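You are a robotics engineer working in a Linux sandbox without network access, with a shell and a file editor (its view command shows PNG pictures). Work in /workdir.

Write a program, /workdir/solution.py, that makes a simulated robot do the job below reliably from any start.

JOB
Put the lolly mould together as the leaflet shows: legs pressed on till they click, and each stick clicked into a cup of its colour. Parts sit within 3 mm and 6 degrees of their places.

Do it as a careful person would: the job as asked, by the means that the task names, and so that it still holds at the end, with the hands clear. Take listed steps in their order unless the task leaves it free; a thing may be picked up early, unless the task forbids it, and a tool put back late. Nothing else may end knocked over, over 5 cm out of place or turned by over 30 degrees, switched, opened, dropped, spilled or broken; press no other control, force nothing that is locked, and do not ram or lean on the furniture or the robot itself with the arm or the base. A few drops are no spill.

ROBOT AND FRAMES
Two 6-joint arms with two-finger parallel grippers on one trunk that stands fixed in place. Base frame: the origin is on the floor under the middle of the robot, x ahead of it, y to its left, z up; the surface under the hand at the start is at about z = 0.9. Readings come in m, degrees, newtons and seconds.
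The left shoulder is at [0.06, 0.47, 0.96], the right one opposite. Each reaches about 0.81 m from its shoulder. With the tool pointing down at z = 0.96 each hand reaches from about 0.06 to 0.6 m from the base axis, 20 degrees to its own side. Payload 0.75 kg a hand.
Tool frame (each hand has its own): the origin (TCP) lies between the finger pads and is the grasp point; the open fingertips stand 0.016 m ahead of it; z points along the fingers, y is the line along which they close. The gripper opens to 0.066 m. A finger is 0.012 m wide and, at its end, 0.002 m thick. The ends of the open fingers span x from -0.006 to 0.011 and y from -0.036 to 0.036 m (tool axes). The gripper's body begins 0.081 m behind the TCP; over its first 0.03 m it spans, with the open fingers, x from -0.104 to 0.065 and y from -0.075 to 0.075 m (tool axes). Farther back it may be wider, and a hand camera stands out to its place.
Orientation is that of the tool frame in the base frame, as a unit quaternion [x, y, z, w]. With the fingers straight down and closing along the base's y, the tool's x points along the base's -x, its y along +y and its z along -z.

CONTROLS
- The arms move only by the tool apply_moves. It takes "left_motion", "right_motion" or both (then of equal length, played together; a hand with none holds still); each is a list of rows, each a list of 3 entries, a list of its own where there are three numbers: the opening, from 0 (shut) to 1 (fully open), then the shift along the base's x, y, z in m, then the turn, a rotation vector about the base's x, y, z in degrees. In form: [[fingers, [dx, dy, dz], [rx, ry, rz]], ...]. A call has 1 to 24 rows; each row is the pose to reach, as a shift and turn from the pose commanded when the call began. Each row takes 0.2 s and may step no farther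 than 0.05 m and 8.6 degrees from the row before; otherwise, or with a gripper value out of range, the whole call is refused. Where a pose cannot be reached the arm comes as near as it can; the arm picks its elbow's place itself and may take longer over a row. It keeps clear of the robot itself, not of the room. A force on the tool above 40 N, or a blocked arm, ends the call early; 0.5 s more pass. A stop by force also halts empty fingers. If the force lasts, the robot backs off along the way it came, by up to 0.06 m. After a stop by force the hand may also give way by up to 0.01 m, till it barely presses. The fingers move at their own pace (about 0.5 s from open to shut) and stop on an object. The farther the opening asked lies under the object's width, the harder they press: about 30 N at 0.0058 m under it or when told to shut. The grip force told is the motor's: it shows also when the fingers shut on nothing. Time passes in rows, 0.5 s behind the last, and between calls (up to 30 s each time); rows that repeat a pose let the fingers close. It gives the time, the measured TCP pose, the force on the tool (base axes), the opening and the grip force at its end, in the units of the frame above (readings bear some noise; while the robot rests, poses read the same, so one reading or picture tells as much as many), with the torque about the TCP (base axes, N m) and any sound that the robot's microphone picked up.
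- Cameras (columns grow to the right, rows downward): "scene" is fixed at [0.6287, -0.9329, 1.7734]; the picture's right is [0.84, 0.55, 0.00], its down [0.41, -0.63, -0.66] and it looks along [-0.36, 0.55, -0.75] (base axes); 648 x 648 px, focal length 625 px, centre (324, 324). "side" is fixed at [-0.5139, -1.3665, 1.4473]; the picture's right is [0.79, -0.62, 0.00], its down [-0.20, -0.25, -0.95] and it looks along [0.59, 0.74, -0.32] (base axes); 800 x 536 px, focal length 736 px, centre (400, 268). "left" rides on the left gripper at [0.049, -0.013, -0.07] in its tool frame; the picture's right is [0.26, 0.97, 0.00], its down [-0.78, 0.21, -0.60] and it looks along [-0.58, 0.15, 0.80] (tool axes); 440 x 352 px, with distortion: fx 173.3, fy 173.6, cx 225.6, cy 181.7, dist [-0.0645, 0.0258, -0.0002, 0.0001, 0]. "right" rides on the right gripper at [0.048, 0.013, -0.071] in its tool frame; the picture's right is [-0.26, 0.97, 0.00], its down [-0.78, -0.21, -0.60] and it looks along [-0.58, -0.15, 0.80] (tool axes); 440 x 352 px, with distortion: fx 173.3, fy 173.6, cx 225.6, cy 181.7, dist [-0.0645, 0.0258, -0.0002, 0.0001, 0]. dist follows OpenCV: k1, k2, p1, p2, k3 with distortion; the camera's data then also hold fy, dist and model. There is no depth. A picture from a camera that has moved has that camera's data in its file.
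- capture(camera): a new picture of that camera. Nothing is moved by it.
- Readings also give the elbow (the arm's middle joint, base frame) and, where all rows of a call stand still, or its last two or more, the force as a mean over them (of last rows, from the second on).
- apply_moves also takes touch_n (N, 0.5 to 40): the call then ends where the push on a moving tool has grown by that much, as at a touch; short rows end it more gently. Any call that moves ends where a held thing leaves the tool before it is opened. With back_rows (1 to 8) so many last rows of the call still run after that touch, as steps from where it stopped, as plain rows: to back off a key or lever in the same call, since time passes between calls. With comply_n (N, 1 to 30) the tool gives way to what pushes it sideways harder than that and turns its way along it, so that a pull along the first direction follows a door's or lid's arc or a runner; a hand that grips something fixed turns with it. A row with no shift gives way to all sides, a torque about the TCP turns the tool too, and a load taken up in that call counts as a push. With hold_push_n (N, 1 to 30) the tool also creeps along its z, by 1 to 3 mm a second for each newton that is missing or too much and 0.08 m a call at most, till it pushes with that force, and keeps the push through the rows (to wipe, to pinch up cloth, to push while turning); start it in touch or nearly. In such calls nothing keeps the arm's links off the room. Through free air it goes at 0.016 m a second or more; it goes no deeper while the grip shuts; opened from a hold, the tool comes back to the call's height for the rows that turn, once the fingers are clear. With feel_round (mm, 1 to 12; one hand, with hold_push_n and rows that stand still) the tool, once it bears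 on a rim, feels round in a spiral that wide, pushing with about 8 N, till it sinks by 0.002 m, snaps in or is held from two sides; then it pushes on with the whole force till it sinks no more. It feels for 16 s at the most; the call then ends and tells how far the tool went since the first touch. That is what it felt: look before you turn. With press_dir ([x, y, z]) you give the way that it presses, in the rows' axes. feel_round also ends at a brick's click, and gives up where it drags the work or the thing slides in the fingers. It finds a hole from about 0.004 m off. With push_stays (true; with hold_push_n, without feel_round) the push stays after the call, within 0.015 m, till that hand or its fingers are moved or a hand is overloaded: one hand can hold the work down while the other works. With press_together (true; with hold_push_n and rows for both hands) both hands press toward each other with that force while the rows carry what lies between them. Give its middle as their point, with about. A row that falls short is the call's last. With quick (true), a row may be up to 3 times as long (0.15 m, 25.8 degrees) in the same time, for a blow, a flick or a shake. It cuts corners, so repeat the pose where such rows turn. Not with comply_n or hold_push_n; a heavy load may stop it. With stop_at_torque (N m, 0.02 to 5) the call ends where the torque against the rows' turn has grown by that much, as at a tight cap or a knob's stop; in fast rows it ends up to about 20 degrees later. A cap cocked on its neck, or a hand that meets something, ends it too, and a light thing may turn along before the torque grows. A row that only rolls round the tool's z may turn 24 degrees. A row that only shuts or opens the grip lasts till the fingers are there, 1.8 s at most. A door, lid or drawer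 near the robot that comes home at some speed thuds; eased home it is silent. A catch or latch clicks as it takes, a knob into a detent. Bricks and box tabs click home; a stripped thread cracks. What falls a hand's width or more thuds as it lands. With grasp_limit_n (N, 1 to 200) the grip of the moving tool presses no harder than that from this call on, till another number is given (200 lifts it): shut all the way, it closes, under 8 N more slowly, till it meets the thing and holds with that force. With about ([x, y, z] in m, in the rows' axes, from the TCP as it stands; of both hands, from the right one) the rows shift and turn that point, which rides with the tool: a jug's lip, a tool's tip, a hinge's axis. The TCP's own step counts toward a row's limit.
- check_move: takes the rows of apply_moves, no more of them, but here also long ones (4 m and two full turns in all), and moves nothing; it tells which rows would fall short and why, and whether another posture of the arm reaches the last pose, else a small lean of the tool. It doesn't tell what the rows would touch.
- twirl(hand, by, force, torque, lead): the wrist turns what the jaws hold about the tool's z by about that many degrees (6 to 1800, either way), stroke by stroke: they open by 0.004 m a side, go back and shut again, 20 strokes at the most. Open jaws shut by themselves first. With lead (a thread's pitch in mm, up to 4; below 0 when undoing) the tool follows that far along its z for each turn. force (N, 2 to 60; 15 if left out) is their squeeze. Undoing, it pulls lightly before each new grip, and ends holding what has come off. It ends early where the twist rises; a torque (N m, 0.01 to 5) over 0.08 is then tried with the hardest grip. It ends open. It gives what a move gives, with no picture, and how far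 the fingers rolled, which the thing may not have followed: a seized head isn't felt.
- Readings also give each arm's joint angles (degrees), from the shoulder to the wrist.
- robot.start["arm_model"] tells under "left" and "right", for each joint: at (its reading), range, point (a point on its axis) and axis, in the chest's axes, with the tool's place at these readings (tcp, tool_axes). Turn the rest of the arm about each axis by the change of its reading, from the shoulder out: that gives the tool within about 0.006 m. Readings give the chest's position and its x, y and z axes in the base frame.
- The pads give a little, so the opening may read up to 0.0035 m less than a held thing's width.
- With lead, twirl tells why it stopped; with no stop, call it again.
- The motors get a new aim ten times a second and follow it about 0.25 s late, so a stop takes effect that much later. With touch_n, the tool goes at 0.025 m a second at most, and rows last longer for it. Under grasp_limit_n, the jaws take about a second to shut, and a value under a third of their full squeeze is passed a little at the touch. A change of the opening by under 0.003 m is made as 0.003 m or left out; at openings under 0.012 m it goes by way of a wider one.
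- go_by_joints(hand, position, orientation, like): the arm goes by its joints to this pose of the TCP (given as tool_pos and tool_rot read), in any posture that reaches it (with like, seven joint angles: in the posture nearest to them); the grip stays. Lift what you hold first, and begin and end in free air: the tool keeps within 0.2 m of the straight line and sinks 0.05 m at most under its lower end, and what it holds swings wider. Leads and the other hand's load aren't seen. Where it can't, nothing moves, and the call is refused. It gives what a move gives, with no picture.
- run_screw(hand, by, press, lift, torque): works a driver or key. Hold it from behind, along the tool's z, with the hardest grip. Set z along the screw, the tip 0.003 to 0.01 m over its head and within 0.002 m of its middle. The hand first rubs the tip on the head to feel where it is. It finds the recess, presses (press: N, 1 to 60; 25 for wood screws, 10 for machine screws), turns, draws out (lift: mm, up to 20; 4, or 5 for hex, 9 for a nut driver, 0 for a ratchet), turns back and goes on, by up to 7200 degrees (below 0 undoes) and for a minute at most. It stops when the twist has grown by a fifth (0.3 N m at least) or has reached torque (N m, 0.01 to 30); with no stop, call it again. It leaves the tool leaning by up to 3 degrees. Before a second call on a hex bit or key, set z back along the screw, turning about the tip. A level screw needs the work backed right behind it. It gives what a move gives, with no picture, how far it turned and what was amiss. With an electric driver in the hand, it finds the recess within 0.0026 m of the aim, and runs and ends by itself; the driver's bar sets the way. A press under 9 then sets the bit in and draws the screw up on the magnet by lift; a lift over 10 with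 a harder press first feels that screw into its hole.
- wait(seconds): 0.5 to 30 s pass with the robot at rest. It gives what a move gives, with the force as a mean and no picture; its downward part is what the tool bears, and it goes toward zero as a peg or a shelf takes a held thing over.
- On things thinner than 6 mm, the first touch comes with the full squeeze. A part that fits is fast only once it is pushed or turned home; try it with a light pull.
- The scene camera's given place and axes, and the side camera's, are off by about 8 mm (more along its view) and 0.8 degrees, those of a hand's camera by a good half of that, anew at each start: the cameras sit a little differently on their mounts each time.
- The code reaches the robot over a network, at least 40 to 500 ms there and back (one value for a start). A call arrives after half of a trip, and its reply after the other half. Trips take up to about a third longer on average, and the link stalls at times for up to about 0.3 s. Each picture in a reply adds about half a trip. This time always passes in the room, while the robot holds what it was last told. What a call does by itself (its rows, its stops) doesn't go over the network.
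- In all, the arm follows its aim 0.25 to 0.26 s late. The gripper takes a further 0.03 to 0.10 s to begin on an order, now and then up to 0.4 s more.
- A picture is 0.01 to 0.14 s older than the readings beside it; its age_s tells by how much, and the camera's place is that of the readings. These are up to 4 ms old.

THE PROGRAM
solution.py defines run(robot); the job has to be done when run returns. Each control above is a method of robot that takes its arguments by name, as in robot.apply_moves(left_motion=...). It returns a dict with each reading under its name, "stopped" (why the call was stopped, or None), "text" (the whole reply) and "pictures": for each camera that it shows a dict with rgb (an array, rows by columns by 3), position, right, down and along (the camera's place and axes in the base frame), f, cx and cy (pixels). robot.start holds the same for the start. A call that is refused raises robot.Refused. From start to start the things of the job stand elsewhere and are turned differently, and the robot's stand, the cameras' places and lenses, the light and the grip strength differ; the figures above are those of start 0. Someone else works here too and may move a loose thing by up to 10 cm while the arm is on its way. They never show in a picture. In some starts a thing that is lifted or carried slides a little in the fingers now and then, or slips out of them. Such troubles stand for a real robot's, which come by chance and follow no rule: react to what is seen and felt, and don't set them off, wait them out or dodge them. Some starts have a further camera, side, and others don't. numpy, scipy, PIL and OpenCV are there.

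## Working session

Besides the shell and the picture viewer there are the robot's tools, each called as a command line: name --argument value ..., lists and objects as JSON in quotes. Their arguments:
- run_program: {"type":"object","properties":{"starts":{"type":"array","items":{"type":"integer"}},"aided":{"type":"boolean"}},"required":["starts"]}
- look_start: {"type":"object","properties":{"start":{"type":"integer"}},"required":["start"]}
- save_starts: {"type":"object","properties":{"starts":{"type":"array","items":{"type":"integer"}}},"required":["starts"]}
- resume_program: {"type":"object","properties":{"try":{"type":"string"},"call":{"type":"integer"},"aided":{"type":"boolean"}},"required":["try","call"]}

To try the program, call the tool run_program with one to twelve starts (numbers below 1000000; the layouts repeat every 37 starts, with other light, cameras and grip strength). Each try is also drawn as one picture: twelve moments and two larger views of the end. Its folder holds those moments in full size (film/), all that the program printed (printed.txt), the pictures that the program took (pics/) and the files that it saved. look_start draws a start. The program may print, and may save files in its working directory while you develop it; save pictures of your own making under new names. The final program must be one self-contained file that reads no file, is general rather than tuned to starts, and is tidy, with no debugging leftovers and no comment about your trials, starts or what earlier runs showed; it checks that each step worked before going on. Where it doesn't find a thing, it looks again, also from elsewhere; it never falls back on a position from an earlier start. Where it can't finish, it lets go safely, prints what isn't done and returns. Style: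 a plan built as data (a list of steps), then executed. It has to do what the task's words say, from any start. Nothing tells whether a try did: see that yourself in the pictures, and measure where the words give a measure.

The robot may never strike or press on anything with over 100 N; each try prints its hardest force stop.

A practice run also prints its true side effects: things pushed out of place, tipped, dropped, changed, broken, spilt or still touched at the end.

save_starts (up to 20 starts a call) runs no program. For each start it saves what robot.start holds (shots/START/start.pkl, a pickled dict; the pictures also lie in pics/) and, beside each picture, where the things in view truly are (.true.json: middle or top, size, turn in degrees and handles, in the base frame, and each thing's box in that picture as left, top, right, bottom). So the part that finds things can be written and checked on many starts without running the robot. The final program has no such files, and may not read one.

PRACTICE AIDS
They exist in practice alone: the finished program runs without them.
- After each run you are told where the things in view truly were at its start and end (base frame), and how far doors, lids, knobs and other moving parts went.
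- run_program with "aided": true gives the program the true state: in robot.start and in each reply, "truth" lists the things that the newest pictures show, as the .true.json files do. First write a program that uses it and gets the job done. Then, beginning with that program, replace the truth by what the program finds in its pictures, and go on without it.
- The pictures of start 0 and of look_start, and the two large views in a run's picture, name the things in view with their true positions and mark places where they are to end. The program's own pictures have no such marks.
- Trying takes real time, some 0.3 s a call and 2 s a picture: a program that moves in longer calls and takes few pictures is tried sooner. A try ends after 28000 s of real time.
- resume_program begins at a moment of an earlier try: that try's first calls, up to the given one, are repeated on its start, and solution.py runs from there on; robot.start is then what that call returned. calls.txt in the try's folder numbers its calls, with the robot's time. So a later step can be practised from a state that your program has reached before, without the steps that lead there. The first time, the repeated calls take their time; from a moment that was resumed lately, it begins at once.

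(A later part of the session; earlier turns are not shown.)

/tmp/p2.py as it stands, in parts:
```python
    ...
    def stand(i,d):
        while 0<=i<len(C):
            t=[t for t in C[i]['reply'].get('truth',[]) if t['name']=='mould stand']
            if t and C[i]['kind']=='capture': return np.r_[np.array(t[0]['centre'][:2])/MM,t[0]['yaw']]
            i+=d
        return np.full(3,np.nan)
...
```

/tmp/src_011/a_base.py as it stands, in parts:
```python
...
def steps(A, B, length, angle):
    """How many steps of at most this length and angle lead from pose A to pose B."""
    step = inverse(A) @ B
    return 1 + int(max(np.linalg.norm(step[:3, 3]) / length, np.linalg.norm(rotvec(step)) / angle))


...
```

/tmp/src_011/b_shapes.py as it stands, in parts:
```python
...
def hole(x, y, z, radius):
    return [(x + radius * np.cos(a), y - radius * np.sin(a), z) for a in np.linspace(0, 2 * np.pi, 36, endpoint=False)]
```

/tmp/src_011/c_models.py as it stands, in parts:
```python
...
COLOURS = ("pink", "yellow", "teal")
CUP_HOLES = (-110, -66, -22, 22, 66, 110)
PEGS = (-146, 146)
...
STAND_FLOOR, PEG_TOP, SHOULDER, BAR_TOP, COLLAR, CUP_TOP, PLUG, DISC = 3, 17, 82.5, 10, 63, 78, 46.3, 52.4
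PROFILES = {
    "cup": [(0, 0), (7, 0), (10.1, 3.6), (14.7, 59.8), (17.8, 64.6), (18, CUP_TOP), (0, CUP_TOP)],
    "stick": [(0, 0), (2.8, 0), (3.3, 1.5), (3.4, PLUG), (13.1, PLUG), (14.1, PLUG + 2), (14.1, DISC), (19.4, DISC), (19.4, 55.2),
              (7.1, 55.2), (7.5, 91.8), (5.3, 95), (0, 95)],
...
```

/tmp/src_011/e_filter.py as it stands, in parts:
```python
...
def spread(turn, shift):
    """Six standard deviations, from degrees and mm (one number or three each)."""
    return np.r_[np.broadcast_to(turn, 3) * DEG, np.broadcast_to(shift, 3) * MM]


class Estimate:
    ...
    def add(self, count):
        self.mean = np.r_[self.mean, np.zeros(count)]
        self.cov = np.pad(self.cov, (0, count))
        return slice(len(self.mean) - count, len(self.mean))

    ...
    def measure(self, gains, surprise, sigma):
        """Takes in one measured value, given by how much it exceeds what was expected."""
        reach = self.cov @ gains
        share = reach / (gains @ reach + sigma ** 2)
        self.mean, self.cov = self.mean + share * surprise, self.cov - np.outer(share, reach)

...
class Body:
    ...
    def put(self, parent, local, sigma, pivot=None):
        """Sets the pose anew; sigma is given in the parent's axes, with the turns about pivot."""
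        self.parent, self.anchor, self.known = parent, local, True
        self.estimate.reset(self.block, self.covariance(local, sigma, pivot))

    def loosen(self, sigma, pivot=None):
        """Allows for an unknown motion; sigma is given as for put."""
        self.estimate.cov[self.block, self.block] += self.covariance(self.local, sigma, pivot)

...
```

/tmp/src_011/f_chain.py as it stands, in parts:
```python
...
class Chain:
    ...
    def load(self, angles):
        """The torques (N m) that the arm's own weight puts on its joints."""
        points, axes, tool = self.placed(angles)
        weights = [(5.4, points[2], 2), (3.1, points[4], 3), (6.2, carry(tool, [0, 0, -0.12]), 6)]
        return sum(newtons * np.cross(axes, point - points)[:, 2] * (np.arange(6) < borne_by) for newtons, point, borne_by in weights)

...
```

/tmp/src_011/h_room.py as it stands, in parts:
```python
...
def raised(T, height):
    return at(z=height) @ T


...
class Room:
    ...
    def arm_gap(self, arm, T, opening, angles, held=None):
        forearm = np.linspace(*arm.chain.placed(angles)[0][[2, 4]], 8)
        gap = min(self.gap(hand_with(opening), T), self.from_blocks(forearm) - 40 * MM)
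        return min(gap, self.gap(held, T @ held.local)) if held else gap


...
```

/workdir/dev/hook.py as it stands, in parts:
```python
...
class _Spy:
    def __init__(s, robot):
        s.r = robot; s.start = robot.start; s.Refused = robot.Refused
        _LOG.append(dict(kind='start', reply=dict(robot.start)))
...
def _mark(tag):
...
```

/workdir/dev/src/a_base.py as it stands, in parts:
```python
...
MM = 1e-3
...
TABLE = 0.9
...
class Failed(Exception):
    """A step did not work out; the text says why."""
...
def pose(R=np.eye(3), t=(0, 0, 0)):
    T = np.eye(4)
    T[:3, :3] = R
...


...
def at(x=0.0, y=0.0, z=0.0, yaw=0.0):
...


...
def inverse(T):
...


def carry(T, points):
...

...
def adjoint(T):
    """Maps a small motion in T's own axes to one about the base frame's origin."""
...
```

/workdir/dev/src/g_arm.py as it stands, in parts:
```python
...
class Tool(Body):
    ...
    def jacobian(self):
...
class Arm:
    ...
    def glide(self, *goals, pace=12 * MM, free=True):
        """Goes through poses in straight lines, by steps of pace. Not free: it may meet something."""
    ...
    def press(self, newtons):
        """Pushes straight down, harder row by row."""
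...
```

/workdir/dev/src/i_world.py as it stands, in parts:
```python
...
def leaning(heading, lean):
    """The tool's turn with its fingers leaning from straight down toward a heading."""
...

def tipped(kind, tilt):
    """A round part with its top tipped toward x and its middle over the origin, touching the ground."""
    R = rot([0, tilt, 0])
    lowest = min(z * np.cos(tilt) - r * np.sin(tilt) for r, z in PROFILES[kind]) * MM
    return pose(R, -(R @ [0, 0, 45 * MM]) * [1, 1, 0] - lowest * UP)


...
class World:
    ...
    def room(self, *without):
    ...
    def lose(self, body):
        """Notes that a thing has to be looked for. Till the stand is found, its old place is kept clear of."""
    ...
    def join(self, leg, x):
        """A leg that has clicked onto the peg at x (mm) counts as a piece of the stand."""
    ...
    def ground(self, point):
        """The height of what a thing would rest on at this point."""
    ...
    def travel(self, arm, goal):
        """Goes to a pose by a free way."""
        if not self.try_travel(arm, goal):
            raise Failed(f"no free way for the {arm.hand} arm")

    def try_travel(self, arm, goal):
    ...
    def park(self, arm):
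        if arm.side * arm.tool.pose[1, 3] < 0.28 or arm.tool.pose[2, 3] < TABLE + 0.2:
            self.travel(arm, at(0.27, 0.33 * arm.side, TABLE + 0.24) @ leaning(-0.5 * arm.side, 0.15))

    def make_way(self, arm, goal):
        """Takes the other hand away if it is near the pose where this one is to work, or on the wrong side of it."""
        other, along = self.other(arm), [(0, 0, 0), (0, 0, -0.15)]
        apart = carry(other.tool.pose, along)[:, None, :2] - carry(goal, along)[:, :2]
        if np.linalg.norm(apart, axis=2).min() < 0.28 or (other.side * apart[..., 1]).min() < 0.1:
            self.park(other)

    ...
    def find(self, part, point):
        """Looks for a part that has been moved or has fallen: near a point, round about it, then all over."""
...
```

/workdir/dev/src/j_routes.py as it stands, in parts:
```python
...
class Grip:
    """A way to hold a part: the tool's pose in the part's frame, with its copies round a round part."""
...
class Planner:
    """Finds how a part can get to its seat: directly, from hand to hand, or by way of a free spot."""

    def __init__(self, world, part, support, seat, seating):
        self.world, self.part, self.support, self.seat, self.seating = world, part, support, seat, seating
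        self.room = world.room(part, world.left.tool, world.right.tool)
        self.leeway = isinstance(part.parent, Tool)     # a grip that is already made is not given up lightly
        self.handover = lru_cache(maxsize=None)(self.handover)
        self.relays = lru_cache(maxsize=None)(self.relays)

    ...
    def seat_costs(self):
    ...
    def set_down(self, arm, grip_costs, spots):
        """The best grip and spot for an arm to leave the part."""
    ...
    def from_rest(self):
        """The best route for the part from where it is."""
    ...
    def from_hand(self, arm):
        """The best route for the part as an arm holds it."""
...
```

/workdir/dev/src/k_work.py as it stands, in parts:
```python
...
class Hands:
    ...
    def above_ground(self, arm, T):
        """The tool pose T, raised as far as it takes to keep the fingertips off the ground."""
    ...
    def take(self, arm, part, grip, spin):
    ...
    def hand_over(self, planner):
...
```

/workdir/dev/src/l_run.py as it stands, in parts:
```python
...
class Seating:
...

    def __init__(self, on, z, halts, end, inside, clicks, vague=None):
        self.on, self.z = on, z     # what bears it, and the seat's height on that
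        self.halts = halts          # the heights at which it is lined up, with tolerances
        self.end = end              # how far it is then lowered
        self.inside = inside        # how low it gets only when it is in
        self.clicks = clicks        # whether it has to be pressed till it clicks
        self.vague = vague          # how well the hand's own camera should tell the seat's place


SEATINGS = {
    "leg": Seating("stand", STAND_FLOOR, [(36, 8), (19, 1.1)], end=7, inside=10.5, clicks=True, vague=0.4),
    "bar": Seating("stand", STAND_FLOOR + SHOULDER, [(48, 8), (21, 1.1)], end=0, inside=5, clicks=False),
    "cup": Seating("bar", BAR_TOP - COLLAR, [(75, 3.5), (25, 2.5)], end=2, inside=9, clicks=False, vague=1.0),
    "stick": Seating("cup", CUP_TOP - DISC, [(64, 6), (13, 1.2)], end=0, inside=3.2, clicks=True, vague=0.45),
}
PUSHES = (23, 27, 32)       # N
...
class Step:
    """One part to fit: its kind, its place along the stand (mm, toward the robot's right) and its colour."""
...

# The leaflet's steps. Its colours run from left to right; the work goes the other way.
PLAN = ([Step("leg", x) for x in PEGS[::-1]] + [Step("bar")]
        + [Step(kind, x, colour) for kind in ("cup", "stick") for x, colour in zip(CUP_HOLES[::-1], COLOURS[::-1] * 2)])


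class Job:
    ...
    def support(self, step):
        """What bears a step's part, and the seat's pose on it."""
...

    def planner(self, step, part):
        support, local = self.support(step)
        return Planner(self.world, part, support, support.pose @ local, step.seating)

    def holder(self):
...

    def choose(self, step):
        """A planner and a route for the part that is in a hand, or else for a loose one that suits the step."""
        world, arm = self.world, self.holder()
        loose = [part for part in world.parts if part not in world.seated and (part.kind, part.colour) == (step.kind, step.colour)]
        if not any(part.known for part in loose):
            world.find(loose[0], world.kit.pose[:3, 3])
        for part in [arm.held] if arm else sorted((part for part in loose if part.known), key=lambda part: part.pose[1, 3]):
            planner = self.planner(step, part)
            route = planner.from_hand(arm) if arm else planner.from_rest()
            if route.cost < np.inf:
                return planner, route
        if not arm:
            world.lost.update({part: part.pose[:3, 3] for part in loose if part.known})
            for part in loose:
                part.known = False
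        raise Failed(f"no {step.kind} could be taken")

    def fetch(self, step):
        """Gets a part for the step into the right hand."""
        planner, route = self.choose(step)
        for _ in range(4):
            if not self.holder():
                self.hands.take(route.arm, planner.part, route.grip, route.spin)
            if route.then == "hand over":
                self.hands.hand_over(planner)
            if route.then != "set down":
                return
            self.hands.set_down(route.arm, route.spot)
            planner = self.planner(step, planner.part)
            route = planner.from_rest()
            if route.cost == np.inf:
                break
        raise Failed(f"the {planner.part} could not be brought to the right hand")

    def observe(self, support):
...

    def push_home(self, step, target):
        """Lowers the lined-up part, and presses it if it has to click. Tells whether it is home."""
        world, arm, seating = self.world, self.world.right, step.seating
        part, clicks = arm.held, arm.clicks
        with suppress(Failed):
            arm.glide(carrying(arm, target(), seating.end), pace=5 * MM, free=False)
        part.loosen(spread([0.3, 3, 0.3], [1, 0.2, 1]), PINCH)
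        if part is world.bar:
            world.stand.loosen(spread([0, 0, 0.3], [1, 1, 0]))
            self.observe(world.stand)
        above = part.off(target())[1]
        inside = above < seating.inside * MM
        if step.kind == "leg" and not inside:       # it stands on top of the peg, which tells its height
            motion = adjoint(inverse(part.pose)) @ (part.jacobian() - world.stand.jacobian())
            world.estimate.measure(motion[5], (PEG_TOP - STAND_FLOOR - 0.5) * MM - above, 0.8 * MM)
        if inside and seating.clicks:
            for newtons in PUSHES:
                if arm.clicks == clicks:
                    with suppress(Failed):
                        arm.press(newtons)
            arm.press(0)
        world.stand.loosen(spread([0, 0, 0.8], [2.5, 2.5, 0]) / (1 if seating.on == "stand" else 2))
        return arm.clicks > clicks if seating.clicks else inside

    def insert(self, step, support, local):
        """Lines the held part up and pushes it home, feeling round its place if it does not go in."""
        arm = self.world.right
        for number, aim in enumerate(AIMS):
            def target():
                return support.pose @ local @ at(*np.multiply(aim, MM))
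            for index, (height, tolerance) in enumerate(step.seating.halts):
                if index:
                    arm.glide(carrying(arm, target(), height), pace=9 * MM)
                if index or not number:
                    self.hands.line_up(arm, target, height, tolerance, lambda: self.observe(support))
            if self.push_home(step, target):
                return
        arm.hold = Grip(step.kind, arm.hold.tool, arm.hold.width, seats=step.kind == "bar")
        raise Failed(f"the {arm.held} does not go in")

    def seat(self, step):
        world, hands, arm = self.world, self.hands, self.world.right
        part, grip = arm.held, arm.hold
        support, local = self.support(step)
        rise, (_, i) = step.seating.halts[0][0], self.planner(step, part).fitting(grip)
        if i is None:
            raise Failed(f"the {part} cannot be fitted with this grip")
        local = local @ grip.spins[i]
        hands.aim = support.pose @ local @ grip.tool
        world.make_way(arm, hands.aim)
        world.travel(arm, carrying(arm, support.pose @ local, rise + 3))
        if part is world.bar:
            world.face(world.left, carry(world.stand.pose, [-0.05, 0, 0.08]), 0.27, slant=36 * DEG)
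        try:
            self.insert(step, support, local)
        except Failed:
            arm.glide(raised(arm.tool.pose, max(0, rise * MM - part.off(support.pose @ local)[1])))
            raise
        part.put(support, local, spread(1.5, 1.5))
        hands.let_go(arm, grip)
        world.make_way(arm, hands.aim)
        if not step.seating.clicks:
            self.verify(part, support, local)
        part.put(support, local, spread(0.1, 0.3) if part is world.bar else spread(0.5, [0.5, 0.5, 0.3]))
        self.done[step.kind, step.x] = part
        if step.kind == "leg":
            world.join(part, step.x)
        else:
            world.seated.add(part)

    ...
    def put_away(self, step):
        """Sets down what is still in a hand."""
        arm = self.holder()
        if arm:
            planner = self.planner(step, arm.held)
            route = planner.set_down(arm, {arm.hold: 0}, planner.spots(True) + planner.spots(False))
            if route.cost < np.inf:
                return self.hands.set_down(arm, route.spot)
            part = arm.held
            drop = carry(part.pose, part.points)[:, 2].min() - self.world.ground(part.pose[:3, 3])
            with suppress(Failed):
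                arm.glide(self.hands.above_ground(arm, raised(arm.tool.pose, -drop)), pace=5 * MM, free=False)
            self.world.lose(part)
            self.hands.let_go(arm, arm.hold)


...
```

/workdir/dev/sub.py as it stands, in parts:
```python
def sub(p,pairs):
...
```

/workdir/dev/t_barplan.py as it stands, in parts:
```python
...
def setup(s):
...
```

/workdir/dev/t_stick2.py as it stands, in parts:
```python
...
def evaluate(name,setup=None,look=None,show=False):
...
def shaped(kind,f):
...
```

```bash
cd /workdir/dev; cat hook.py build.py t_push.py t_seats.py; ls ../runs; nproc
```

```text
# ================================================================ development hook
import pickle as _pk, time as _tm, traceback as _tb, base64 as _b64, zlib as _zl
np.set_printoptions(precision=1, suppress=True, linewidth=200)
_LOG = []; _NOW = [0.0, 0]; _JOB = []; _T0 = _tm.time()
def _say(*a):
    print('%4d %5.0f' % (_NOW[1], _NOW[0]), *a, file=_OUT); _OUT.flush()
class _Spy:
    def __init__(s, robot):
        s.r = robot; s.start = robot.start; s.Refused = robot.Refused
        _LOG.append(dict(kind='start', reply=dict(robot.start)))
    def __getattr__(s, name):
        def call(**kw):
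            t = _tm.time(); rep = getattr(s.r, name)(**kw); _NOW[1] += 1; _NOW[0] = rep.get('time_s', _NOW[0])
            _LOG.append(dict(kind=name, kw=kw, reply=dict(rep), real=_tm.time() - t, n=_NOW[1]))
            extra = [l for l in rep['text'].split('\n') if l and not l.startswith(('time_s', 'left', 'right', 'chest', 'stops so far', 'head pan'))]
            if name != 'capture' and (rep['stopped'] or extra): _say('   REPLY', rep['stopped'], extra)
            return rep
        return call
def _bodies(w): return w.__dict__.setdefault("_B", [w.left.tool, w.right.tool, w.left.camera, w.right.camera, w.kit, w.surroundings, w.stand] + w.parts)
def _state(job):
    w = job.world; B = _bodies(w); ix = lambda b: None if b is None else B.index(b)
    return dict(mean=w.estimate.mean.copy(), cov=w.estimate.cov.copy(), bodies=[(ix(b.parent), b.anchor.copy(), b.known) for b in B],
                arms=[(None, a.lead.copy(), a.opening, a.backdrop is None, ix(a.held), (a.held.kind, a.hold.tool, a.hold.width, a.hold.seats) if a.held else None, a.gap) for a in w.arms],
                seated=[ix(p) for p in w.seated], steps=[ix(job.done.get((s.kind, s.x))) for s in PLAN], lost={ix(b): p for b, p in w.lost.items()}, n=_NOW[1], t=_NOW[0])
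def _restore(job, st):
    w = job.world; B = _bodies(w); g = lambda i: None if i is None else B[i]
    w.estimate.restore((st['mean'], st['cov']))
    for b, (p, a, k) in zip(B, st['bodies']): b.parent, b.anchor, b.known = g(p), a, k
    for a, (play, lead, opening, looks, held, hold, gap) in zip(w.arms, st['arms']):
        a.lead, a.opening, a.held = lead, opening, g(held); a.backdrop = None
        a.hold = None if not a.held else GRIPS[a.held.kind][hold] if isinstance(hold, int) else Grip(*hold[:3], seats=hold[3])
        a.gap = gap; a.tool.reshape(hand_shapes(gap)); a.tool.gains = a.tool.gains_at(a.tool.anchor); a.angles = a.chain.solve(a.tool.anchor)[0]
    w.seated = {B[i] for i in st['seated']}
    job.done = {(s.kind, s.x): B[i] for s, i in zip(PLAN, st['steps']) if i is not None}; w.lost = {B[i]: p for i, p in st.get('lost', {}).items()}
    for (k, x), p in job.done.items():
        if k == 'leg' and p not in w.seated: w.join(p, x)
    _NOW[:] = st['t'], st['n']
def _wrap(cls, name, before=None, after=None):
    f = getattr(cls, name)
    def g(self, *a, **k):
        if before: before(self, *a, **k)
        r = f(self, *a, **k)
        if after: after(r, self, *a, **k)
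        return r
    setattr(cls, name, g)
def _mark(tag):
    _LOG.append(dict(kind='state', tag=tag, state=_state(_JOB[0])))
def _watched(view, self, arm, *parts):
    _mark('watch ' + arm.hand); e = inverse(arm.tool.anchor) @ arm.tool.pose
    held = ''
    if arm.held:
        d = arm.held.local @ arm.hold.tool; held = ' held %s %s' % (rotvec(d) / DEG, (carry(d, PINCH) - PINCH) / MM)
    _say('   watch', arm.hand[0], ' '.join('%s %.2f/%d/%.1f%s' % (b.kind, f.score, f.count, f.surprise, '' if f else '!') for b, f in view.fits.items() if f.count > 5), 'err', rotvec(e) / DEG, e[:3, 3] / MM, held)
def _install():
    _wrap(Job, '__init__', after=lambda r, self, robot: (_JOB.append(self), _bodies(self.world)))
    _wrap(Job, 'fetch', lambda self, step: (_mark('fetch'), _say('FETCH', step, 'real %.0f' % (_tm.time() - _T0))))
    _wrap(Job, 'seat', lambda self, step: (_mark('seat'), _say('SEAT', step)))
    _wrap(Hands, 'take', lambda self, arm, part, grip, spin: _say(' take', arm.hand, part, 'lean %.0f' % -np.degrees(np.arctan2(grip.tool[2, 0], -grip.tool[2, 2])), 'w %.0f' % (grip.width / MM), part.pose[:3, 3] / MM))
    _wrap(Hands, 'hand_over', lambda self, *a: (_mark('hand over'), _say(' hand over')))
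    _wrap(Hands, 'set_down', lambda self, arm, spot: (_mark('set down'), _say(' set down', spot[:3, 3] / MM)))
    _wrap(World, 'look', after=_watched)
    _wrap(Failed, '__init__', lambda self, why: _say('!! FAILED', why))
    _wrap(Job, 'push_home', after=lambda r, self, step, target: (_mark('pushed'), _say('  PUSHED', step.kind, r)))
    _wrap(Arm, 'grip', after=lambda r, self, o: _say('   grip', self.hand[0], 'gap %.1f' % (self.gap / MM), 'F', self.force))
    _wrap(Arm, 'press', after=lambda r, self, *a, **k: _say('   press', a, 'F', self.force, 'pos', self.tool.anchor[:3, 3] / MM))
    _wrap(Arm, 'glide', after=lambda r, self, *a, **k: _say('   glide', self.hand[0], 'miss', (self.tool.pose[:3, 3] - a[-1][:3, 3]) / MM, rotvec(self.tool.pose @ inverse(a[-1])) / DEG, 'F', self.force))
    _wrap(Body, 'off', after=lambda r, self, place: _say('   off %.1f up %.1f tilt %.1f' % (r[0] / MM, r[1] / MM, r[2] / DEG), (self.pose[:3, 3] - place[:3, 3]) / MM))
    _wrap(World, 'inspect', lambda self, arm, point, *a: _say(' inspect', arm.hand, point / MM))
    _wrap(World, 'scan', after=lambda r, self, *a, **k: (_mark('scan ' + a[1].hand), _say('   missing', [str(p) for p in self.parts if not p.known], [(c[0], s.round()) for c, s in self.hints])))
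    _wrap(World, 'search', after=lambda r, self, view, arm, seeds, *a: _say('   search', [str(b) for b in seeds], r, (self.in_kit(carry(r.pose, r.middle)), r.pose[:3, 2]) if r and self.kit.known else ''))
_real_run = run
def run(robot):
    global _OUT
    _OUT = open('trace.txt', 'w')
    _install()
    try:
        spy = _Spy(robot)
        if _RESUME:
            st, start = _pk.loads(_zl.decompress(_b64.b64decode(_RESUME)))
            for p in start['pictures'].values(): p['rgb'] = np.zeros((352, 440, 3), np.uint8)
            spy.start = start; _LOG[0] = dict(kind='start', reply=start, resume=st)
            _wrap(Job, '__init__', after=lambda r, self, robot: _restore(self, st))
            _perform = Job.perform; Job.perform = lambda self, step: (step.kind, step.x) in self.done or _perform(self, step)
        (_EXPERIMENT or _real_run)(spy)
    except BaseException:
        _say(_tb.format_exc()); print(_tb.format_exc()[-600:])
    finally:
        _say('END real %.0f' % (_tm.time() - _T0)); print('calls', _NOW[1], 'robot s', _NOW[0], 'real s %.0f' % (_tm.time() - _T0))
        _pk.dump(_LOG, open('log.pkl', 'wb'))
_EXPERIMENT = None
_RESUME = None
"build.py [final] | [exp=FILE] [resume=RUN:CALL]"
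import sys,glob,pickle,zlib,base64,os
d=os.path.dirname(os.path.abspath(__file__))
src=''.join(open(f).read() for f in sorted(glob.glob(d+'/src/*.py')))
args=dict((a.split('=')+[''])[:2] for a in sys.argv[1:])
if 'final' not in args:
    src+=open(d+'/hook.py').read()
    if 'exp' in args: src+='\n'+open(args['exp']).read()+'\n_EXPERIMENT = experiment\n'
    if 'resume' in args:
        run,n=args['resume'].split(':'); L=pickle.load(open(glob.glob(f'/workdir/runs/{run}*/log.pkl')[0],'rb'))
        st=[e['state'] for e in L if e['kind']=='state' and e['state']['n']==int(n)][-1]
        start=dict(L[0]['reply']); start['pictures']={c:{k:v for k,v in p.items() if k!='rgb'} for c,p in start['pictures'].items()}
        src+='\n_RESUME = %r\n'%base64.b64encode(zlib.compress(pickle.dumps((st,start)))).decode()
open('/workdir/solution.py','w').write(src); compile(src,'s','exec'); print(len(src.split('\n')),'lines')
import sys,re,glob
for f in sorted(sum((glob.glob(f'/workdir/runs/{a}*/trace.txt') for a in sys.argv[1:]),[])):
    L=open(f).read().split('\n'); out=[]; ups=[]; n=0; low=None
    for l in L:
        if 'SEAT' in l: out.append(' '+l.split()[3 if 'leg' in l or 'bar' in l else 4][0].upper())
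        m=re.search(r'off ([\d.]+) up (-?[\d.]+)',l)
        if m: up=float(m[2])
        if ' press (' in l and '(0,)' not in l: n+=1
        if 'PUSHED' in l:
            out[-1]+=('%.1f'%up if out[-1][1] in 'SL' else '')+'p'*n+('' if 'True' in l else '!'); n=0
    print(f.split('/')[-2][:12],''.join(out))
from t_barplan import *
for s in map(int,sys.argv[1:]):
    line=[]
    for order in (-1,1):
        W,job=setup(s); z=spread(0,0); W.bar.put(W.stand,at(z=.0855),z); W.seated.add(W.bar); out=[]
        for kind in ('cup','stick'):
            for x,col in list(zip(CUP_HOLES,COLOURS*2))[::order]:
                st=Step(kind,x,col); p=next(p for p in W.parts if p.kind==kind and p.colour==col and p not in W.seated)
                pl=job.planner(st,p); c=sorted(pl.seat_costs.values()); out.append('%2.0f/%d'%(c[0],len(c)) if c else ' -/0')
                p.put(*job.support(st),z); W.seated.add(p); job.done[kind,x]=p
            out.append('|')
        line.append(' '.join(out))
    print('%2d RL %s  LR %s'%(s,*line),flush=True)
003_start0
004_start0
004_start5
005_start0
005_start5
006_start5
007_start32
007_start5
008_start5
008_start62
009_start51
009_start60
009_start66
009_start73
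010_start50
010_start58
010_start59
010_start70
011_start75
011_start76
011_start77
011_start78
011_start80
011_start81
012_start46
012_start48
012_start49
012_start55
012_start57
012_start63
012_start64
012_start67
012_start68
012_start69
012_start71
012_start97
013_start64
014_start64
015_start64
2
```

```bash
cd /workdir/dev; python3 - <<'E'
import json,glob
T=json.load(open('/workdir/shots/0/pics/000_scene.true.json')) if glob.glob('/workdir/shots/0/pics/000_scene.true.json') else None
print(glob.glob('/workdir/shots/0/pics/*'))
seen=set()
for t in (T if isinstance(T,list) else T.get('things',T)):
    if t['name'] not in seen: seen.add(t['name']); print(t)
E
cat > t_stick3.py <<'E'
from t_stick2 import *
def both(disc,rim,handle=0):
    a=shaped('stick',lambda r,z:(disc if r==19.4 else r+handle if 7<r<8 else r,z)); b=shaped('cup',lambda r,z:(r+rim if r>17 else r,z))
    return lambda W:(a(W),b(W))
if __name__=='__main__':
    for v in sys.argv[1:]:
        evaluate(v,both(*map(float,v.split(','))),show=False)
E
(python3 t_stick3.py 19.0,0.5 19.0,0.25 18.8,0.5 > /tmp/a.txt 2>&1 &  python3 t_stick3.py 19.2,0.5 19.2,0.8 19.0,0.8 > /tmp/b.txt 2>&1; wait); cat /tmp/a.txt /tmp/b.txt
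```

```text
['/workdir/shots/0/pics/000_scene.png', '/workdir/shots/0/pics/000_left.json', '/workdir/shots/0/pics/000_left.png', '/workdir/shots/0/pics/000_side.true.json', '/workdir/shots/0/pics/000_scene.json', '/workdir/shots/0/pics/000_scene.true.json', '/workdir/shots/0/pics/000_right.true.json', '/workdir/shots/0/pics/000_right.png', '/workdir/shots/0/pics/000_left.true.json', '/workdir/shots/0/pics/000_side.json', '/workdir/shots/0/pics/000_right.json', '/workdir/shots/0/pics/000_side.png']
{'name': 'mould stand', 'centre': [0.38, -0.247, 0.908], 'size': [0.33, 0.085, 0.017], 'yaw': 93.0, 'tilt': 0, 'foot_top_z': [0.9, 0.917], 'box': [358, 284, 473, 425]}
{'name': 'holder bar', 'centre': [0.297, 0.175, 0.919], 'size': [0.322, 0.048, 0.01], 'yaw': -88.0, 'tilt': 0, 'foot_top_z': [0.914, 0.924], 'box': [434, 164, 511, 253]}
{'name': 'lolly cup', 'centre': [0.417, 0.21, 0.943], 'size': [0.038, 0.036, 0.078], 'yaw': -88.0, 'tilt': 0, 'foot_top_z': [0.904, 0.982], 'box': [529, 186, 549, 219]}
{'name': 'stand leg', 'centre': [0.287, 0.366, 0.955], 'size': [0.024, 0.024, 0.098], 'yaw': -88.0, 'tilt': 0, 'foot_top_z': [0.906, 1.004], 'box': [498, 129, 514, 169]}
{'name': 'lolly stick', 'centre': [0.362, 0.088, 0.951], 'size': [0.039, 0.039, 0.095], 'yaw': -88.0, 'tilt': 0, 'foot_top_z': [0.904, 0.999], 'box': [480, 205, 499, 238]}
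19.0,0.5                     mean [ 0.07  0.08 -0.4 ] sd [0.86 0.46 0.61] max|fwd| 2.4
19.0,0.25                    mean [ 0.53  0.02 -0.75] sd [0.89 0.47 0.73] max|fwd| 2.5
18.8,0.5                     mean [-0.55  0.19  0.04] sd [1.09 0.5  0.82] max|fwd| 2.8
19.2,0.5                     mean [ 0.81 -0.03 -0.91] sd [0.76 0.47 0.58] max|fwd| 2.8
19.2,0.8                     mean [ 0.29  0.21 -0.63] sd [0.72 0.69 0.61] max|fwd| 2.5
19.0,0.8                     mean [-0.4   0.33 -0.15] sd [0.84 0.68 0.69] max|fwd| 2.8
```

```bash
cd /workdir/dev; python3 t_push.py 009 010 011 012; cat t_barplan.py | head -30; cat mock.py | head -120
```

```text
009_start51  L5.7pp L15.5!4.4p B C C C C C C S0.8p S0.0p S1.1p S1.2p S4.3!0.7p S3.7!-1.1p
009_start60  L6.7pp L4.3p B!!!!! C C C C C C S0.7p S-0.2p S4.0!4.1!3.9!0.6p S0.4p S-0.0p S0.6p
009_start66  L6.2pp L6.0pp B C C C C C C S-0.7p S1.5p S1.2p S0.2p S0.6p S0.6p
009_start73  L12.4!6.7pp L6.4pp B C C C C C C S0.1p S0.9p S5.1!0.6p S0.7p S1.1p S-0.0p
010_start50  L5.3p L6.0p B B B C C C C C C C S1.5p S0.6p S4.3!4.4!4.6!0.4p S S0.6p S0.5p S-0.7p
010_start58  L6.6pp L L L L
010_start59  L L7.4pp L6.7pp B C C C C C C S1.1p S S0.5p S0.8p S S0.9p
010_start70  L7.3pp L7.0p B B C C C C C C C S0.7p S0.8p S-0.3p S1.5p S0.2p
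011_start75  L11.1!7.8pp L6.4p B C C C C C C S0.3p S0.6p S4.5!4.6!4.6!1.1p S1.1p S0.8p S-0.2p
011_start76  L5.7p L4.8pp B C C C C C C S0.2p S4.5!0.4p S3.8!4.5!5.9!1.3p S1.0p S2.4p S1.1p
011_start77  L5.8pp L7.6pp B C C C C C C S2.5ppp!2.9ppp!4.1!-0.3p S0.7p S4.8!4.9!4.8!1.0p S0.4p S0.9p S1.5p
011_start78  L7.1pp L7.4pp B C C C C C C S0.7p S-0.5p S-0.3p S0.9p S0.5p S1.7p
011_start80  L6.6pp L7.7pp B C C C C C C C S5.3!5.3!5.3!1.3p S-0.0p S0.8p S0.9p S3.5!3.5!3.4!2.8ppp!4.1!3.8!4.1!-0.5p S3.3!3.2ppp!3.8!0.8p
011_start81  L6.3pp L7.7p B C C C C C C C S-0.4p S0.7p S0.8p S-0.7p S1.1p S0.1p
012_start46  L11.1!7.4pp L5.5pp B C C C C C C C S-0.1p S-0.0p S0.4p S0.6p S0.3p S2.7ppp!2.8ppp!1.0p
012_start48  L6.4pp L7.9p B C C C C C C S5.0!0.2p S0.5p S0.1p S0.8p S0.3p S4.0!-0.2p
012_start49  L6.8p L11.1!5.6p B C C C C C C S4.5!0.1p S-0.6p S-0.1p S0.9p S-0.7p S0.3p
012_start55  L7.0pp L5.7p B C C C C C C S-0.6p S1.3p S0.1p S4.4!1.8p S0.3p S-0.0p
012_start57  L6.8p L5.7p B C C C C C C S-0.3p S0.5p S-0.2p S0.1p S0.4p S1.2p
012_start63  L6.4pp L7.3p B! C C C C C C S0.3p S0.4p S0.5p S4.7!4.5!4.2!1.1p S0.7p S0.4p
012_start64  L11.0!11.0!11.8!8.2pp L9.5pp B C C C C C C S4.4!4.8!4.8!4.5!4.7!4.4!4.7!1.3p S0.4p S0.1p S0.7p S2.4ppp!3.3! S2.0ppp!1.3ppp!0.7ppp!0.1ppp!-0.7ppp!0.9ppp!0.4ppp!-0.1ppp! S1.3p
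012_start67  L7.4pp L6.4pp B C C C C C C S0.3p S1.0p S4.3!3.5!3.8!-1.0p S0.1p S0.9p S0.5p
012_start68  L7.3pp L6.1pp
012_start69  L8.5p L9.6p B C C C C C S0.8p S0.7p S0.7p S0.6p S4.7!0.3p
012_start71  L7.0pp L10.0pp B C C C C C C S0.1p S-0.1p S-0.4p S0.5p S1.4p S1.6p
012_start97  L5.6pp L6.0p B C C C C C C S0.3p S0.8p S0.5p S0.5p S0.8p S1.2p
from t_plan import *
def nm(g): return (round(carry(g.tool,PINCH)[0]/MM), round(np.degrees(np.arctan2(g.tool[1,0],g.tool[0,0]))) , round(np.degrees(np.arctan2(-g.tool[2,0],-g.tool[2,2]))))
def setup(s):
    W=true_world(s); job=Job.__new__(Job); job.world=W; job.hands=Hands(W); job.done={}
    legs=[p for p in W.parts if p.kind=='leg']
    for leg,x in zip(legs,PEGS): W.join(leg,x)
    return W,job
if __name__=='__main__':
  for s in map(int,sys.argv[1:]):
    W,job=setup(s); t=time.time()
    pl=job.planner(Step('bar'),W.bar); r=pl.from_rest()
    print(s,'kit',(W.kit.pose[:2,3]/MM).round(),round(yaw_of(W.kit.pose)/DEG),'stand',(W.stand.pose[:2,3]/MM).round(),round(yaw_of(W.stand.pose)/DEG),r.then,r.arm and r.arm.hand,'%.1f'%r.cost,
      r.then=="hand over" and (nm(r.grip),nm(pl.handover(r.grip)[2]),(pl.handover(r.grip)[1][:3,3]/MM).round(),round(yaw_of(pl.handover(r.grip)[1])/DEG)),flush=True)
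"kinematic mock: true layouts, perfect perception; catches logic and planning errors"
from t_plan import *
import traceback
class Mock:
    class Refused(Exception): pass
    def __init__(s,d):
        s.start=d; s.T={h:toolpose(d,h) for h in HANDS}; s.gap={h:.066 for h in HANDS}; s.width={h:0 for h in HANDS}; s.calls=s.pics=s.rows=0; s.t=0
    def reply(s):
        r=dict(stopped=None,text='',time_s=s.t)
        for h in HANDS: r.update({h+'_tool_pos':s.T[h][:3,3],h+'_tool_rot':Rotation.from_matrix(s.T[h][:3,:3]).as_quat(),h+'_wrist_force':[0,0,0],h+'_finger_gap':s.gap[h],h+'_gripper_force':0})
        return r
    def apply_moves(s,**kw):
        s.calls+=1; n=0
        for h in HANDS:
            rows=kw.get(h+'_motion')
            if not rows: continue
            assert len(rows)<=24; last=(np.zeros(3),np.eye(3)); n=len(rows)
            for g,d,rv in rows:
                R=rot(np.array(rv)*DEG)
                if np.linalg.norm(np.array(d)-last[0])>.05 or np.linalg.norm(rotvec(R@last[1].T))>8.6*DEG: raise s.Refused('row too long')
                last=(np.array(d),R)
            s.T[h]=pose(R@s.T[h][:3,:3],s.T[h][:3,3]+d); s.gap[h]=max(g*.066,s.width[h]) if g<.01 else g*.066
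        s.t+=.5+.2*n; return s.reply()
    def capture(s,camera):
        s.pics+=1; s.t+=.5; return dict(pictures={camera:s.start['pictures'][camera]})
import lib
lib.fit=lambda view,camera,body,others,limit=30: Fit(body,100,100,0)
lib.PLAY=np.full(6,1e-5); lib.PLAY_PER_LOAD=np.zeros(6); Chain.load=lambda s,a: np.zeros(6); _p=Arm.press
def pr(s,n): s.clicks+=1; s.robot.calls+=1; s.robot.t+=2
Arm.press=pr
_c=Hands.close_on
def c(self,arm,part,grip,spin): arm.robot.width[arm.hand]=grip.width; return _c(self,arm,part,grip,spin)
Hands.close_on=c
def play(s):
    import t_plan
    t_plan.Fake=Mock; W=true_world(s); job=Job.__new__(Job); job.world=W; job.hands=Hands(W); job.done={}; t0=time.time(); R=W.left.robot; out=[]
    for step in PLAN:
        try: job.fetch(step); job.seat(step)
        except Failed as e:
            out.append(f'{step}: {e} @'+'>'.join(f.name for f in traceback.extract_tb(e.__traceback__)[1:])); break
    print(s,'cpu %.0f calls %d pics %d robot %.0f s'%(time.time()-t0,R.calls,R.pics,R.t),out,flush=True)
if __name__=='__main__':
    for s in map(int,sys.argv[1:]): play(s)
```

```bash
cd /workdir/dev; python3 - <<'E'
from sub import sub
sub('src/c_models.py',[("(17.8, 64.6), (18, CUP_TOP)","(18.3, 64.6), (18.5, CUP_TOP)"),("(19.4, DISC), (19.4, 55.2),","(19, DISC), (19, 55.2),")])
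sub('src/i_world.py',[('''        """Goes to a pose by a free way."""
        if not self.try_travel(arm, goal):
            raise Failed(f"no free way for the {arm.hand} arm")
''','''        """Goes to a pose by a free way. If there is none, the other hand makes room, unless it holds something."""
        other = self.other(arm)
        if not (self.try_travel(arm, goal) or not other.held and self.try_travel(other, parking(other)) and self.try_travel(arm, goal)):
            raise Failed(f"no free way for the {arm.hand} arm")
'''),
('''            self.travel(arm, at(0.27, 0.33 * arm.side, TABLE + 0.24) @ leaning(-0.5 * arm.side, 0.15))
''','''            self.travel(arm, parking(arm))
'''),
('''        apart = carry(other.tool.pose, along)[:, None, :2] - carry(goal, along)[:, :2]
''','''        load = carry(arm.held.local, arm.held.points) if arm.held else along
        apart = carry(other.tool.pose, along)[:, None, :2] - carry(goal, np.vstack([along, load]))[:, :2]
'''),
('''def tipped(kind, tilt):''','''def parking(arm):
    """Where a hand waits, out of the other one's way."""
    return at(0.27, 0.33 * arm.side, TABLE + 0.24) @ leaning(-0.5 * arm.side, 0.15)


def tipped(kind, tilt):''')])
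E
cat lib.py | head -20
cat > t_seats.py <<'E'
from t_barplan import *
ORD={'RL':(110,66,22,-22,-66,-110),'IN':(-110,110,-66,66,-22,22),'L1':(-110,110,66,22,-22,-66),'LR':(-110,-66,-22,22,66,110)}
names=sys.argv[1].split(',')
for s in map(int,sys.argv[2:]):
    for nm in names:
        W,job=setup(s); z=spread(0,0); W.bar.put(W.stand,at(z=.0855),z); W.seated.add(W.bar); out=[]
        for kind in ('cup','stick'):
            res={}
            for x in ORD[nm]:
                col=(COLOURS*2)[CUP_HOLES.index(x)]
                st=Step(kind,x,col); p=next(p for p in W.parts if p.kind==kind and p.colour==col and p not in W.seated)
                pl=job.planner(st,p); c=sorted(pl.seat_costs.values()); res[x]=('%2.0f/%d'%(c[0],len(c)) if c else ' -/0')
                p.put(*job.support(st),z); W.seated.add(p); job.done[kind,x]=p
            out+=[res[x] for x in CUP_HOLES]+['|']
        print('%2d %s %s'%(s,nm,' '.join(out)),flush=True)
E
time (python3 t_seats.py RL,IN,L1,LR 32 2 14 5 > /tmp/a.txt & python3 t_seats.py RL,IN,L1,LR 18 23 25 31 > /tmp/b.txt; wait); cat /tmp/a.txt /tmp/b.txt
```

```text
import glob,pickle,json,os,time
_here=os.path.dirname(os.path.abspath(__file__))
for _f in sorted(glob.glob(_here+'/src/*.py')): exec(compile(open(_f).read(),_f,'exec'))
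np.set_printoptions(precision=3, suppress=True, linewidth=200)
def campose(p):
    R=np.array([p['right'],p['down'],p['along']],float).T
    u,_,v=np.linalg.svd(R); return pose(u@v,p['position'])
def toolpose(st,h): return pose(Rotation.from_quat(st[h+'_tool_rot']).as_matrix(),st[h+'_tool_pos'])
def draw(view,camera,bodies,others=None,s=2,rgb=None):
    im=cv2.resize(np.ascontiguousarray((view.image if rgb is None else rgb)[...,::-1]).astype(np.uint8),None,fx=s,fy=s,interpolation=cv2.INTER_CUBIC)
    for b in bodies:
        o=Outline(view,camera,b,others or bodies)
        if o.count==0: continue
        off,cl,amid=view.find_edges(o.pixels,o.normals,o.looks,2)
        for p,f,c,a in zip(o.pixels,off,cl,amid):
            col=(0,200,0) if c>.25 and abs(f)<1 else (255,0,0) if a else (0,0,255)
            cv2.circle(im,tuple(np.rint(((p+.5)*s-.5)*8).astype(int)),6,col,-1,cv2.LINE_AA,3)
    return im
def tile(ims,cols):
    ims=list(ims)+[ims[0]*0]*(-len(ims)%cols)
32 RL  5/1  4/1  4/2  4/7  4/9  3/10 |  3/7  1/7  1/8  0/8  0/9  0/9 |
32 IN  4/7  4/6  3/5  4/3  4/8  3/10 |  2/7  1/7  1/8  0/8  0/9  0/9 |
32 L1  4/7  4/1  4/2  4/6  4/9  3/10 |  2/7  1/7  1/8  0/8  0/9  0/9 |
32 LR  4/7  4/6  3/8  3/9  3/7  5/3 |  2/7  1/7  1/8  0/8  0/9  0/9 |
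 2 RL  3/3  4/9  4/10  4/10  4/10  3/10 |  0/9  0/9  0/10  0/10  0/10  0/10 |
 2 IN  3/9  3/10  3/7  4/4  4/9  3/10 |  0/9  0/9  0/10  0/10  0/10  0/10 |
 2 L1  3/9  4/4  4/7  4/9  4/10  3/10 |  0/9  0/9  0/10  0/10  0/10  0/10 |
 2 LR  3/9  3/10  3/10  3/10  3/9  4/5 |  0/9  0/9  0/10  0/10  0/10  0/10 |
14 RL  3/3  3/3  3/10  4/10  4/10  3/10 |  0/8  0/9  0/9  0/10  0/10  0/10 |
14 IN  3/9  3/6  3/6  4/4  4/9  3/10 |  0/8  0/9  0/9  0/10  0/10  0/10 |
14 L1  3/9  3/3  3/7  4/9  4/10  3/10 |  0/8  0/9  0/9  0/10  0/10  0/10 |
14 LR  3/9  3/6  3/7  3/10  3/9  3/10 |  0/8  0/9  0/9  0/10  0/10  0/10 |
 5 RL  3/3  3/8  3/10  4/10  4/10  3/10 |  0/9  0/10  0/10  0/10  0/10  0/10 |
 5 IN  3/9  3/8  3/6  4/4  4/9  3/10 |  0/9  0/10  0/10  0/10  0/10  0/10 |
 5 L1  3/9  3/4  3/7  4/9  4/10  3/10 |  0/9  0/10  0/10  0/10  0/10  0/10 |
 5 LR  3/9  3/8  3/7  3/7  3/8  4/4 |  0/9  0/10  0/10  0/10  0/10  0/10 |
18 RL  4/10  4/9  4/10  4/10  4/10  4/10 |  0/10  0/10  0/10  0/10  0/10  0/10 |
18 IN  3/10  3/10  3/7  4/4  4/9  4/10 |  0/10  0/10  0/10  0/10  0/10  0/10 |
18 L1  3/10  4/5  4/7  4/9  4/10  4/10 |  0/10  0/10  0/10  0/10  0/10  0/10 |
18 LR  3/10  3/10  3/10  4/7  4/4  4/4 |  0/10  0/10  0/10  0/10  0/10  0/10 |
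23 RL  3/10  4/9  4/10  4/10  4/10  3/10 |  0/10  0/10  0/10  0/10  0/10  0/10 |
23 IN  3/10  3/10  3/7  4/4  4/9  3/10 |  0/10  0/10  0/10  0/10  0/10  0/10 |
23 L1  3/10  4/4  4/7  4/9  4/10  3/10 |  0/10  0/10  0/10  0/10  0/10  0/10 |
23 LR  3/10  3/10  3/10  3/10  4/9  4/9 |  0/10  0/10  0/10  0/10  0/10  0/10 |
25 RL  4/10  4/9  4/10  4/10  4/10  3/10 |  0/10  0/10  0/10  0/10  0/10  0/10 |
25 IN  3/10  3/10  3/7  4/4  4/9  3/10 |  0/10  0/10  0/10  0/10  0/10  0/10 |
25 L1  3/10  4/5  4/7  4/9  4/10  3/10 |  0/10  0/10  0/10  0/10  0/10  0/10 |
25 LR  3/10  3/10  3/10  4/10  4/9  4/4 |  0/10  0/10  0/10  0/10  0/10  0/10 |
31 RL  4/10  4/9  4/10  4/10  4/10  4/8 |  0/10  0/10  0/10  0/10  0/10  0/10 |
31 IN  3/10  3/10  3/7  4/4  4/9  4/8 |  0/10  0/10  0/10  0/10  0/10  0/10 |
31 L1  3/10  4/5  4/7  4/9  4/10  4/8 |  0/10  0/10  0/10  0/10  0/10  0/10 |
31 LR  3/10  3/10  3/10  4/4  4/4  5/2 |  0/10  0/10  0/10  0/10  0/10  0/10 |
real	5m17.812s
user	8m59.984s
sys	0m0.542s
```

```bash
cd /workdir/dev; python3 - <<'E'
from sub import sub
sub('src/j_routes.py',[('''    def __init__(self, world, part, support, seat, seating):
        self.world, self.part, self.support, self.seat, self.seating = world, part, support, seat, seating
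        self.room = world.room(part, world.left.tool, world.right.tool)
        self.leeway = isinstance(part.parent, Tool)     # a grip that is already made is not given up lightly
''','''    def __init__(self, world, part, support, seat, seating, leeway):
        self.world, self.part, self.support, self.seat, self.seating = world, part, support, seat, seating
        self.room = world.room(part, world.left.tool, world.right.tool)
        self.leeway = leeway        # whether to make do with less room and reach to spare
''')])
sub('src/l_run.py',[('''    def __init__(self, on, z, halts, end, inside, clicks, vague=None):
''','''    def __init__(self, on, z, halts, end, inside, pushes=0, rim=None, vague=None):
'''),
('''        self.clicks = clicks        # whether it has to be pressed till it clicks
''','''        self.pushes = pushes        # how often it is pressed at first, if it has to click
        self.rim = rim              # how high it stands when it has missed by a little
'''),
('''end=7, inside=10.5, clicks=True, vague=0.4)''','''end=7, inside=10.5, pushes=3, rim=13.5, vague=0.4)'''),
('''end=0, inside=5, clicks=False)''','''end=0, inside=5)'''),
('''end=2, inside=9, clicks=False, vague=1.0)''','''end=2, inside=9, vague=1.0)'''),
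('''end=0, inside=3.2, clicks=True, vague=0.45)''','''end=0, inside=3.2, pushes=1, rim=5.6, vague=0.45)'''),
('''# The leaflet's steps. Its colours run from left to right; the work goes the other way.
PLAN = ([Step("leg", x) for x in PEGS[::-1]] + [Step("bar")]
        + [Step(kind, x, colour) for kind in ("cup", "stick") for x, colour in zip(CUP_HOLES[::-1], COLOURS[::-1] * 2)])
''','''# The leaflet's steps. Its colours run from left to right; the holes are filled from the ends inward.
HOLES = sorted(zip(CUP_HOLES, COLOURS * 2), key=lambda hole: -abs(hole[0]))
PLAN = ([Step("leg", x) for x in PEGS[::-1]] + [Step("bar")]
        + [Step(kind, x, colour) for kind in ("cup", "stick") for x, colour in HOLES])
'''),
('''    def planner(self, step, part):
        support, local = self.support(step)
        return Planner(self.world, part, support, support.pose @ local, step.seating)
''','''    def planner(self, step, part, leeway=True):
        support, local = self.support(step)
        return Planner(self.world, part, support, support.pose @ local, step.seating, leeway)
'''),
('''    def choose(self, step):
        """A planner and a route for the part that is in a hand, or else for a loose one that suits the step."""
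        world, arm = self.world, self.holder()
        loose = [part for part in world.parts if part not in world.seated and (part.kind, part.colour) == (step.kind, step.colour)]
        if not any(part.known for part in loose):
            world.find(loose[0], world.kit.pose[:3, 3])
        for part in [arm.held] if arm else sorted((part for part in loose if part.known), key=lambda part: part.pose[1, 3]):
            planner = self.planner(step, part)
            route = planner.from_hand(arm) if arm else planner.from_rest()
            if route.cost < np.inf:
                return planner, route
        if not arm:
            world.lost.update({part: part.pose[:3, 3] for part in loose if part.known})
            for part in loose:
                part.known = False
        raise Failed(f"no {step.kind} could be taken")

    def fetch(self, step):
        """Gets a part for the step into the right hand."""
        planner, route = self.choose(step)
        for _ in range(4):
            if not self.holder():
                self.hands.take(route.arm, planner.part, route.grip, route.spin)
            if route.then == "hand over":
                self.hands.hand_over(planner)
            if route.then != "set down":
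                return
            self.hands.set_down(route.arm, route.spot)
            planner = self.planner(step, planner.part)
            route = planner.from_rest()
            if route.cost == np.inf:
                break
        raise Failed(f"the {planner.part} could not be brought to the right hand")
''','''    def candidates(self, step):
        """The part that is in a hand, or else the loose ones that suit the step, from right to left."""
        world, arm = self.world, self.holder()
        loose = [part for part in world.parts if part not in world.seated and (part.kind, part.colour) == (step.kind, step.colour)]
        if not any(part.known for part in loose):
            world.find(loose[0], world.kit.pose[:3, 3])
        return [arm.held] if arm else sorted((part for part in loose if part.known), key=lambda part: part.pose[1, 3])

    def choose(self, step, parts):
        """A planner and a route for one of some parts. Loose ones that have no route are to be looked at anew."""
        arm = self.holder()
        for leeway, part in product([True] if arm else [False, True], parts):
            planner = self.planner(step, part, leeway)
            route = planner.from_hand(arm) if arm else planner.from_rest()
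            if route.cost < np.inf:
                return planner, route
        for part in [] if arm else parts:
            self.world.lose(part)
        raise Failed(f"no {step.kind} can be brought to its place")

    def fetch(self, step):
        """Gets a part for the step into the right hand."""
        parts = self.candidates(step)
        for _ in range(4):
            planner, route = self.choose(step, parts)
            if not self.holder():
                self.hands.take(route.arm, planner.part, route.grip, route.spin)
            if route.then == "hand over":
                self.hands.hand_over(planner)
            if route.then != "set down":
                return
            self.hands.set_down(route.arm, route.spot)
            parts = [planner.part]
        raise Failed(f"the {planner.part} did not get to the right hand")
'''),
('''    def push_home(self, step, target):
        """Lowers the lined-up part, and presses it if it has to click. Tells whether it is home."""''','''    def push_home(self, step, support, target, pushes):
        """Lowers the lined-up part, and presses it with some forces (N) if it has to click. Tells whether it is home."""'''),
('''        inside = above < seating.inside * MM
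        if step.kind == "leg" and not inside:       # it stands on top of the peg, which tells its height
            motion = adjoint(inverse(part.pose)) @ (part.jacobian() - world.stand.jacobian())
            world.estimate.measure(motion[5], (PEG_TOP - STAND_FLOOR - 0.5) * MM - above, 0.8 * MM)
        if inside and seating.clicks:
            for newtons in PUSHES:
                if arm.clicks == clicks:
                    with suppress(Failed):
                        arm.press(newtons)
            arm.press(0)
        world.stand.loosen(spread([0, 0, 0.8], [2.5, 2.5, 0]) / (1 if seating.on == "stand" else 2))
        return arm.clicks > clicks if seating.clicks else inside
''','''        home = above < seating.inside * MM
        if seating.pushes:
            if home:
                for newtons in takewhile(lambda _: arm.clicks == clicks, pushes):
                    with suppress(Failed):
                        arm.press(newtons)
                arm.press(0)
            home = arm.clicks > clicks
            if not home and abs(seating.rim * MM - above) < 4 * MM:     # it has stood on the rim, which tells its height
                motion = adjoint(inverse(part.pose)) @ (part.jacobian() - support.jacobian())
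                world.estimate.measure(motion[5], seating.rim * MM - above, 0.8 * MM)
        world.stand.loosen(spread([0, 0, 0.8], [2.5, 2.5, 0]) / (1 if seating.on == "stand" else 2))
        return home
'''),
('''            if self.push_home(step, target):
                return
        arm.hold = Grip(step.kind, arm.hold.tool, arm.hold.width, seats=step.kind == "bar")
''','''            if self.push_home(step, support, target, PUSHES[:step.seating.pushes + number // 3]):
                return
        if step.kind in ("leg", "cup"):     # these can be stood up and taken anew
            arm.hold = Grip(step.kind, arm.hold.tool, arm.hold.width, seats=False)
'''),
('''        if not step.seating.clicks:''','''        if not step.seating.pushes:'''),
('''            part = arm.held
            drop = carry(part.pose, part.points)[:, 2].min() - self.world.ground(part.pose[:3, 3])
            with suppress(Failed):
                arm.glide(self.hands.above_ground(arm, raised(arm.tool.pose, -drop)), pace=5 * MM, free=False)
            self.world.lose(part)
''','''            room = self.world.room(arm.tool, arm.held)
            lowered = (raised(arm.tool.pose, -drop) for drop in np.arange(0, 1, 3 * MM))
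            with suppress(Failed):
                arm.glide(next(T for T in lowered if room.arm_gap(arm, T, arm.gap, arm.angles, arm.held) < 5 * MM), pace=6 * MM)
            self.world.lose(arm.held)
'''),
])
sub('hook.py',[("lambda r, self, step, target: (_mark('pushed')","lambda r, self, step, *a: (_mark('pushed')")])
E
grep -n "import" src/a_base.py; sed -n 1,40p src/a_base.py
```

```text
7:from contextlib import suppress
8:from functools import cached_property, lru_cache
9:from itertools import accumulate, product
10:from types import SimpleNamespace
12:import cv2
13:import numpy as np
14:from scipy.ndimage import binary_fill_holes
15:from scipy.spatial import ConvexHull
16:from scipy.spatial.transform import Rotation
"""Puts the lolly mould together: two legs, the holder bar, six cups, six sticks.

Everything is located by fitting the parts' outlines to the hand cameras' pictures. One filter
holds the parts' poses together with the errors of the arms and cameras. Parts that the right hand
cannot reach are brought to it by the left hand.
"""
from contextlib import suppress
from functools import cached_property, lru_cache
from itertools import accumulate, product
from types import SimpleNamespace

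import cv2
import numpy as np
from scipy.ndimage import binary_fill_holes
from scipy.spatial import ConvexHull
from scipy.spatial.transform import Rotation

MM = 1e-3
DEG = np.pi / 180
TABLE = 0.9
UP = np.array([0.0, 0.0, 1.0])
HANDS = ("left", "right")


class Failed(Exception):
    """A step did not work out; the text says why."""


# ---------------------------------------------------------------- poses (4 x 4 matrices)

def pose(R=np.eye(3), t=(0, 0, 0)):
    T = np.eye(4)
    T[:3, :3] = R
    T[:3, 3] = t
    return T


def rot(vector):
    return cv2.Rodrigues(np.asarray(vector, float).reshape(3, 1))[0]
```

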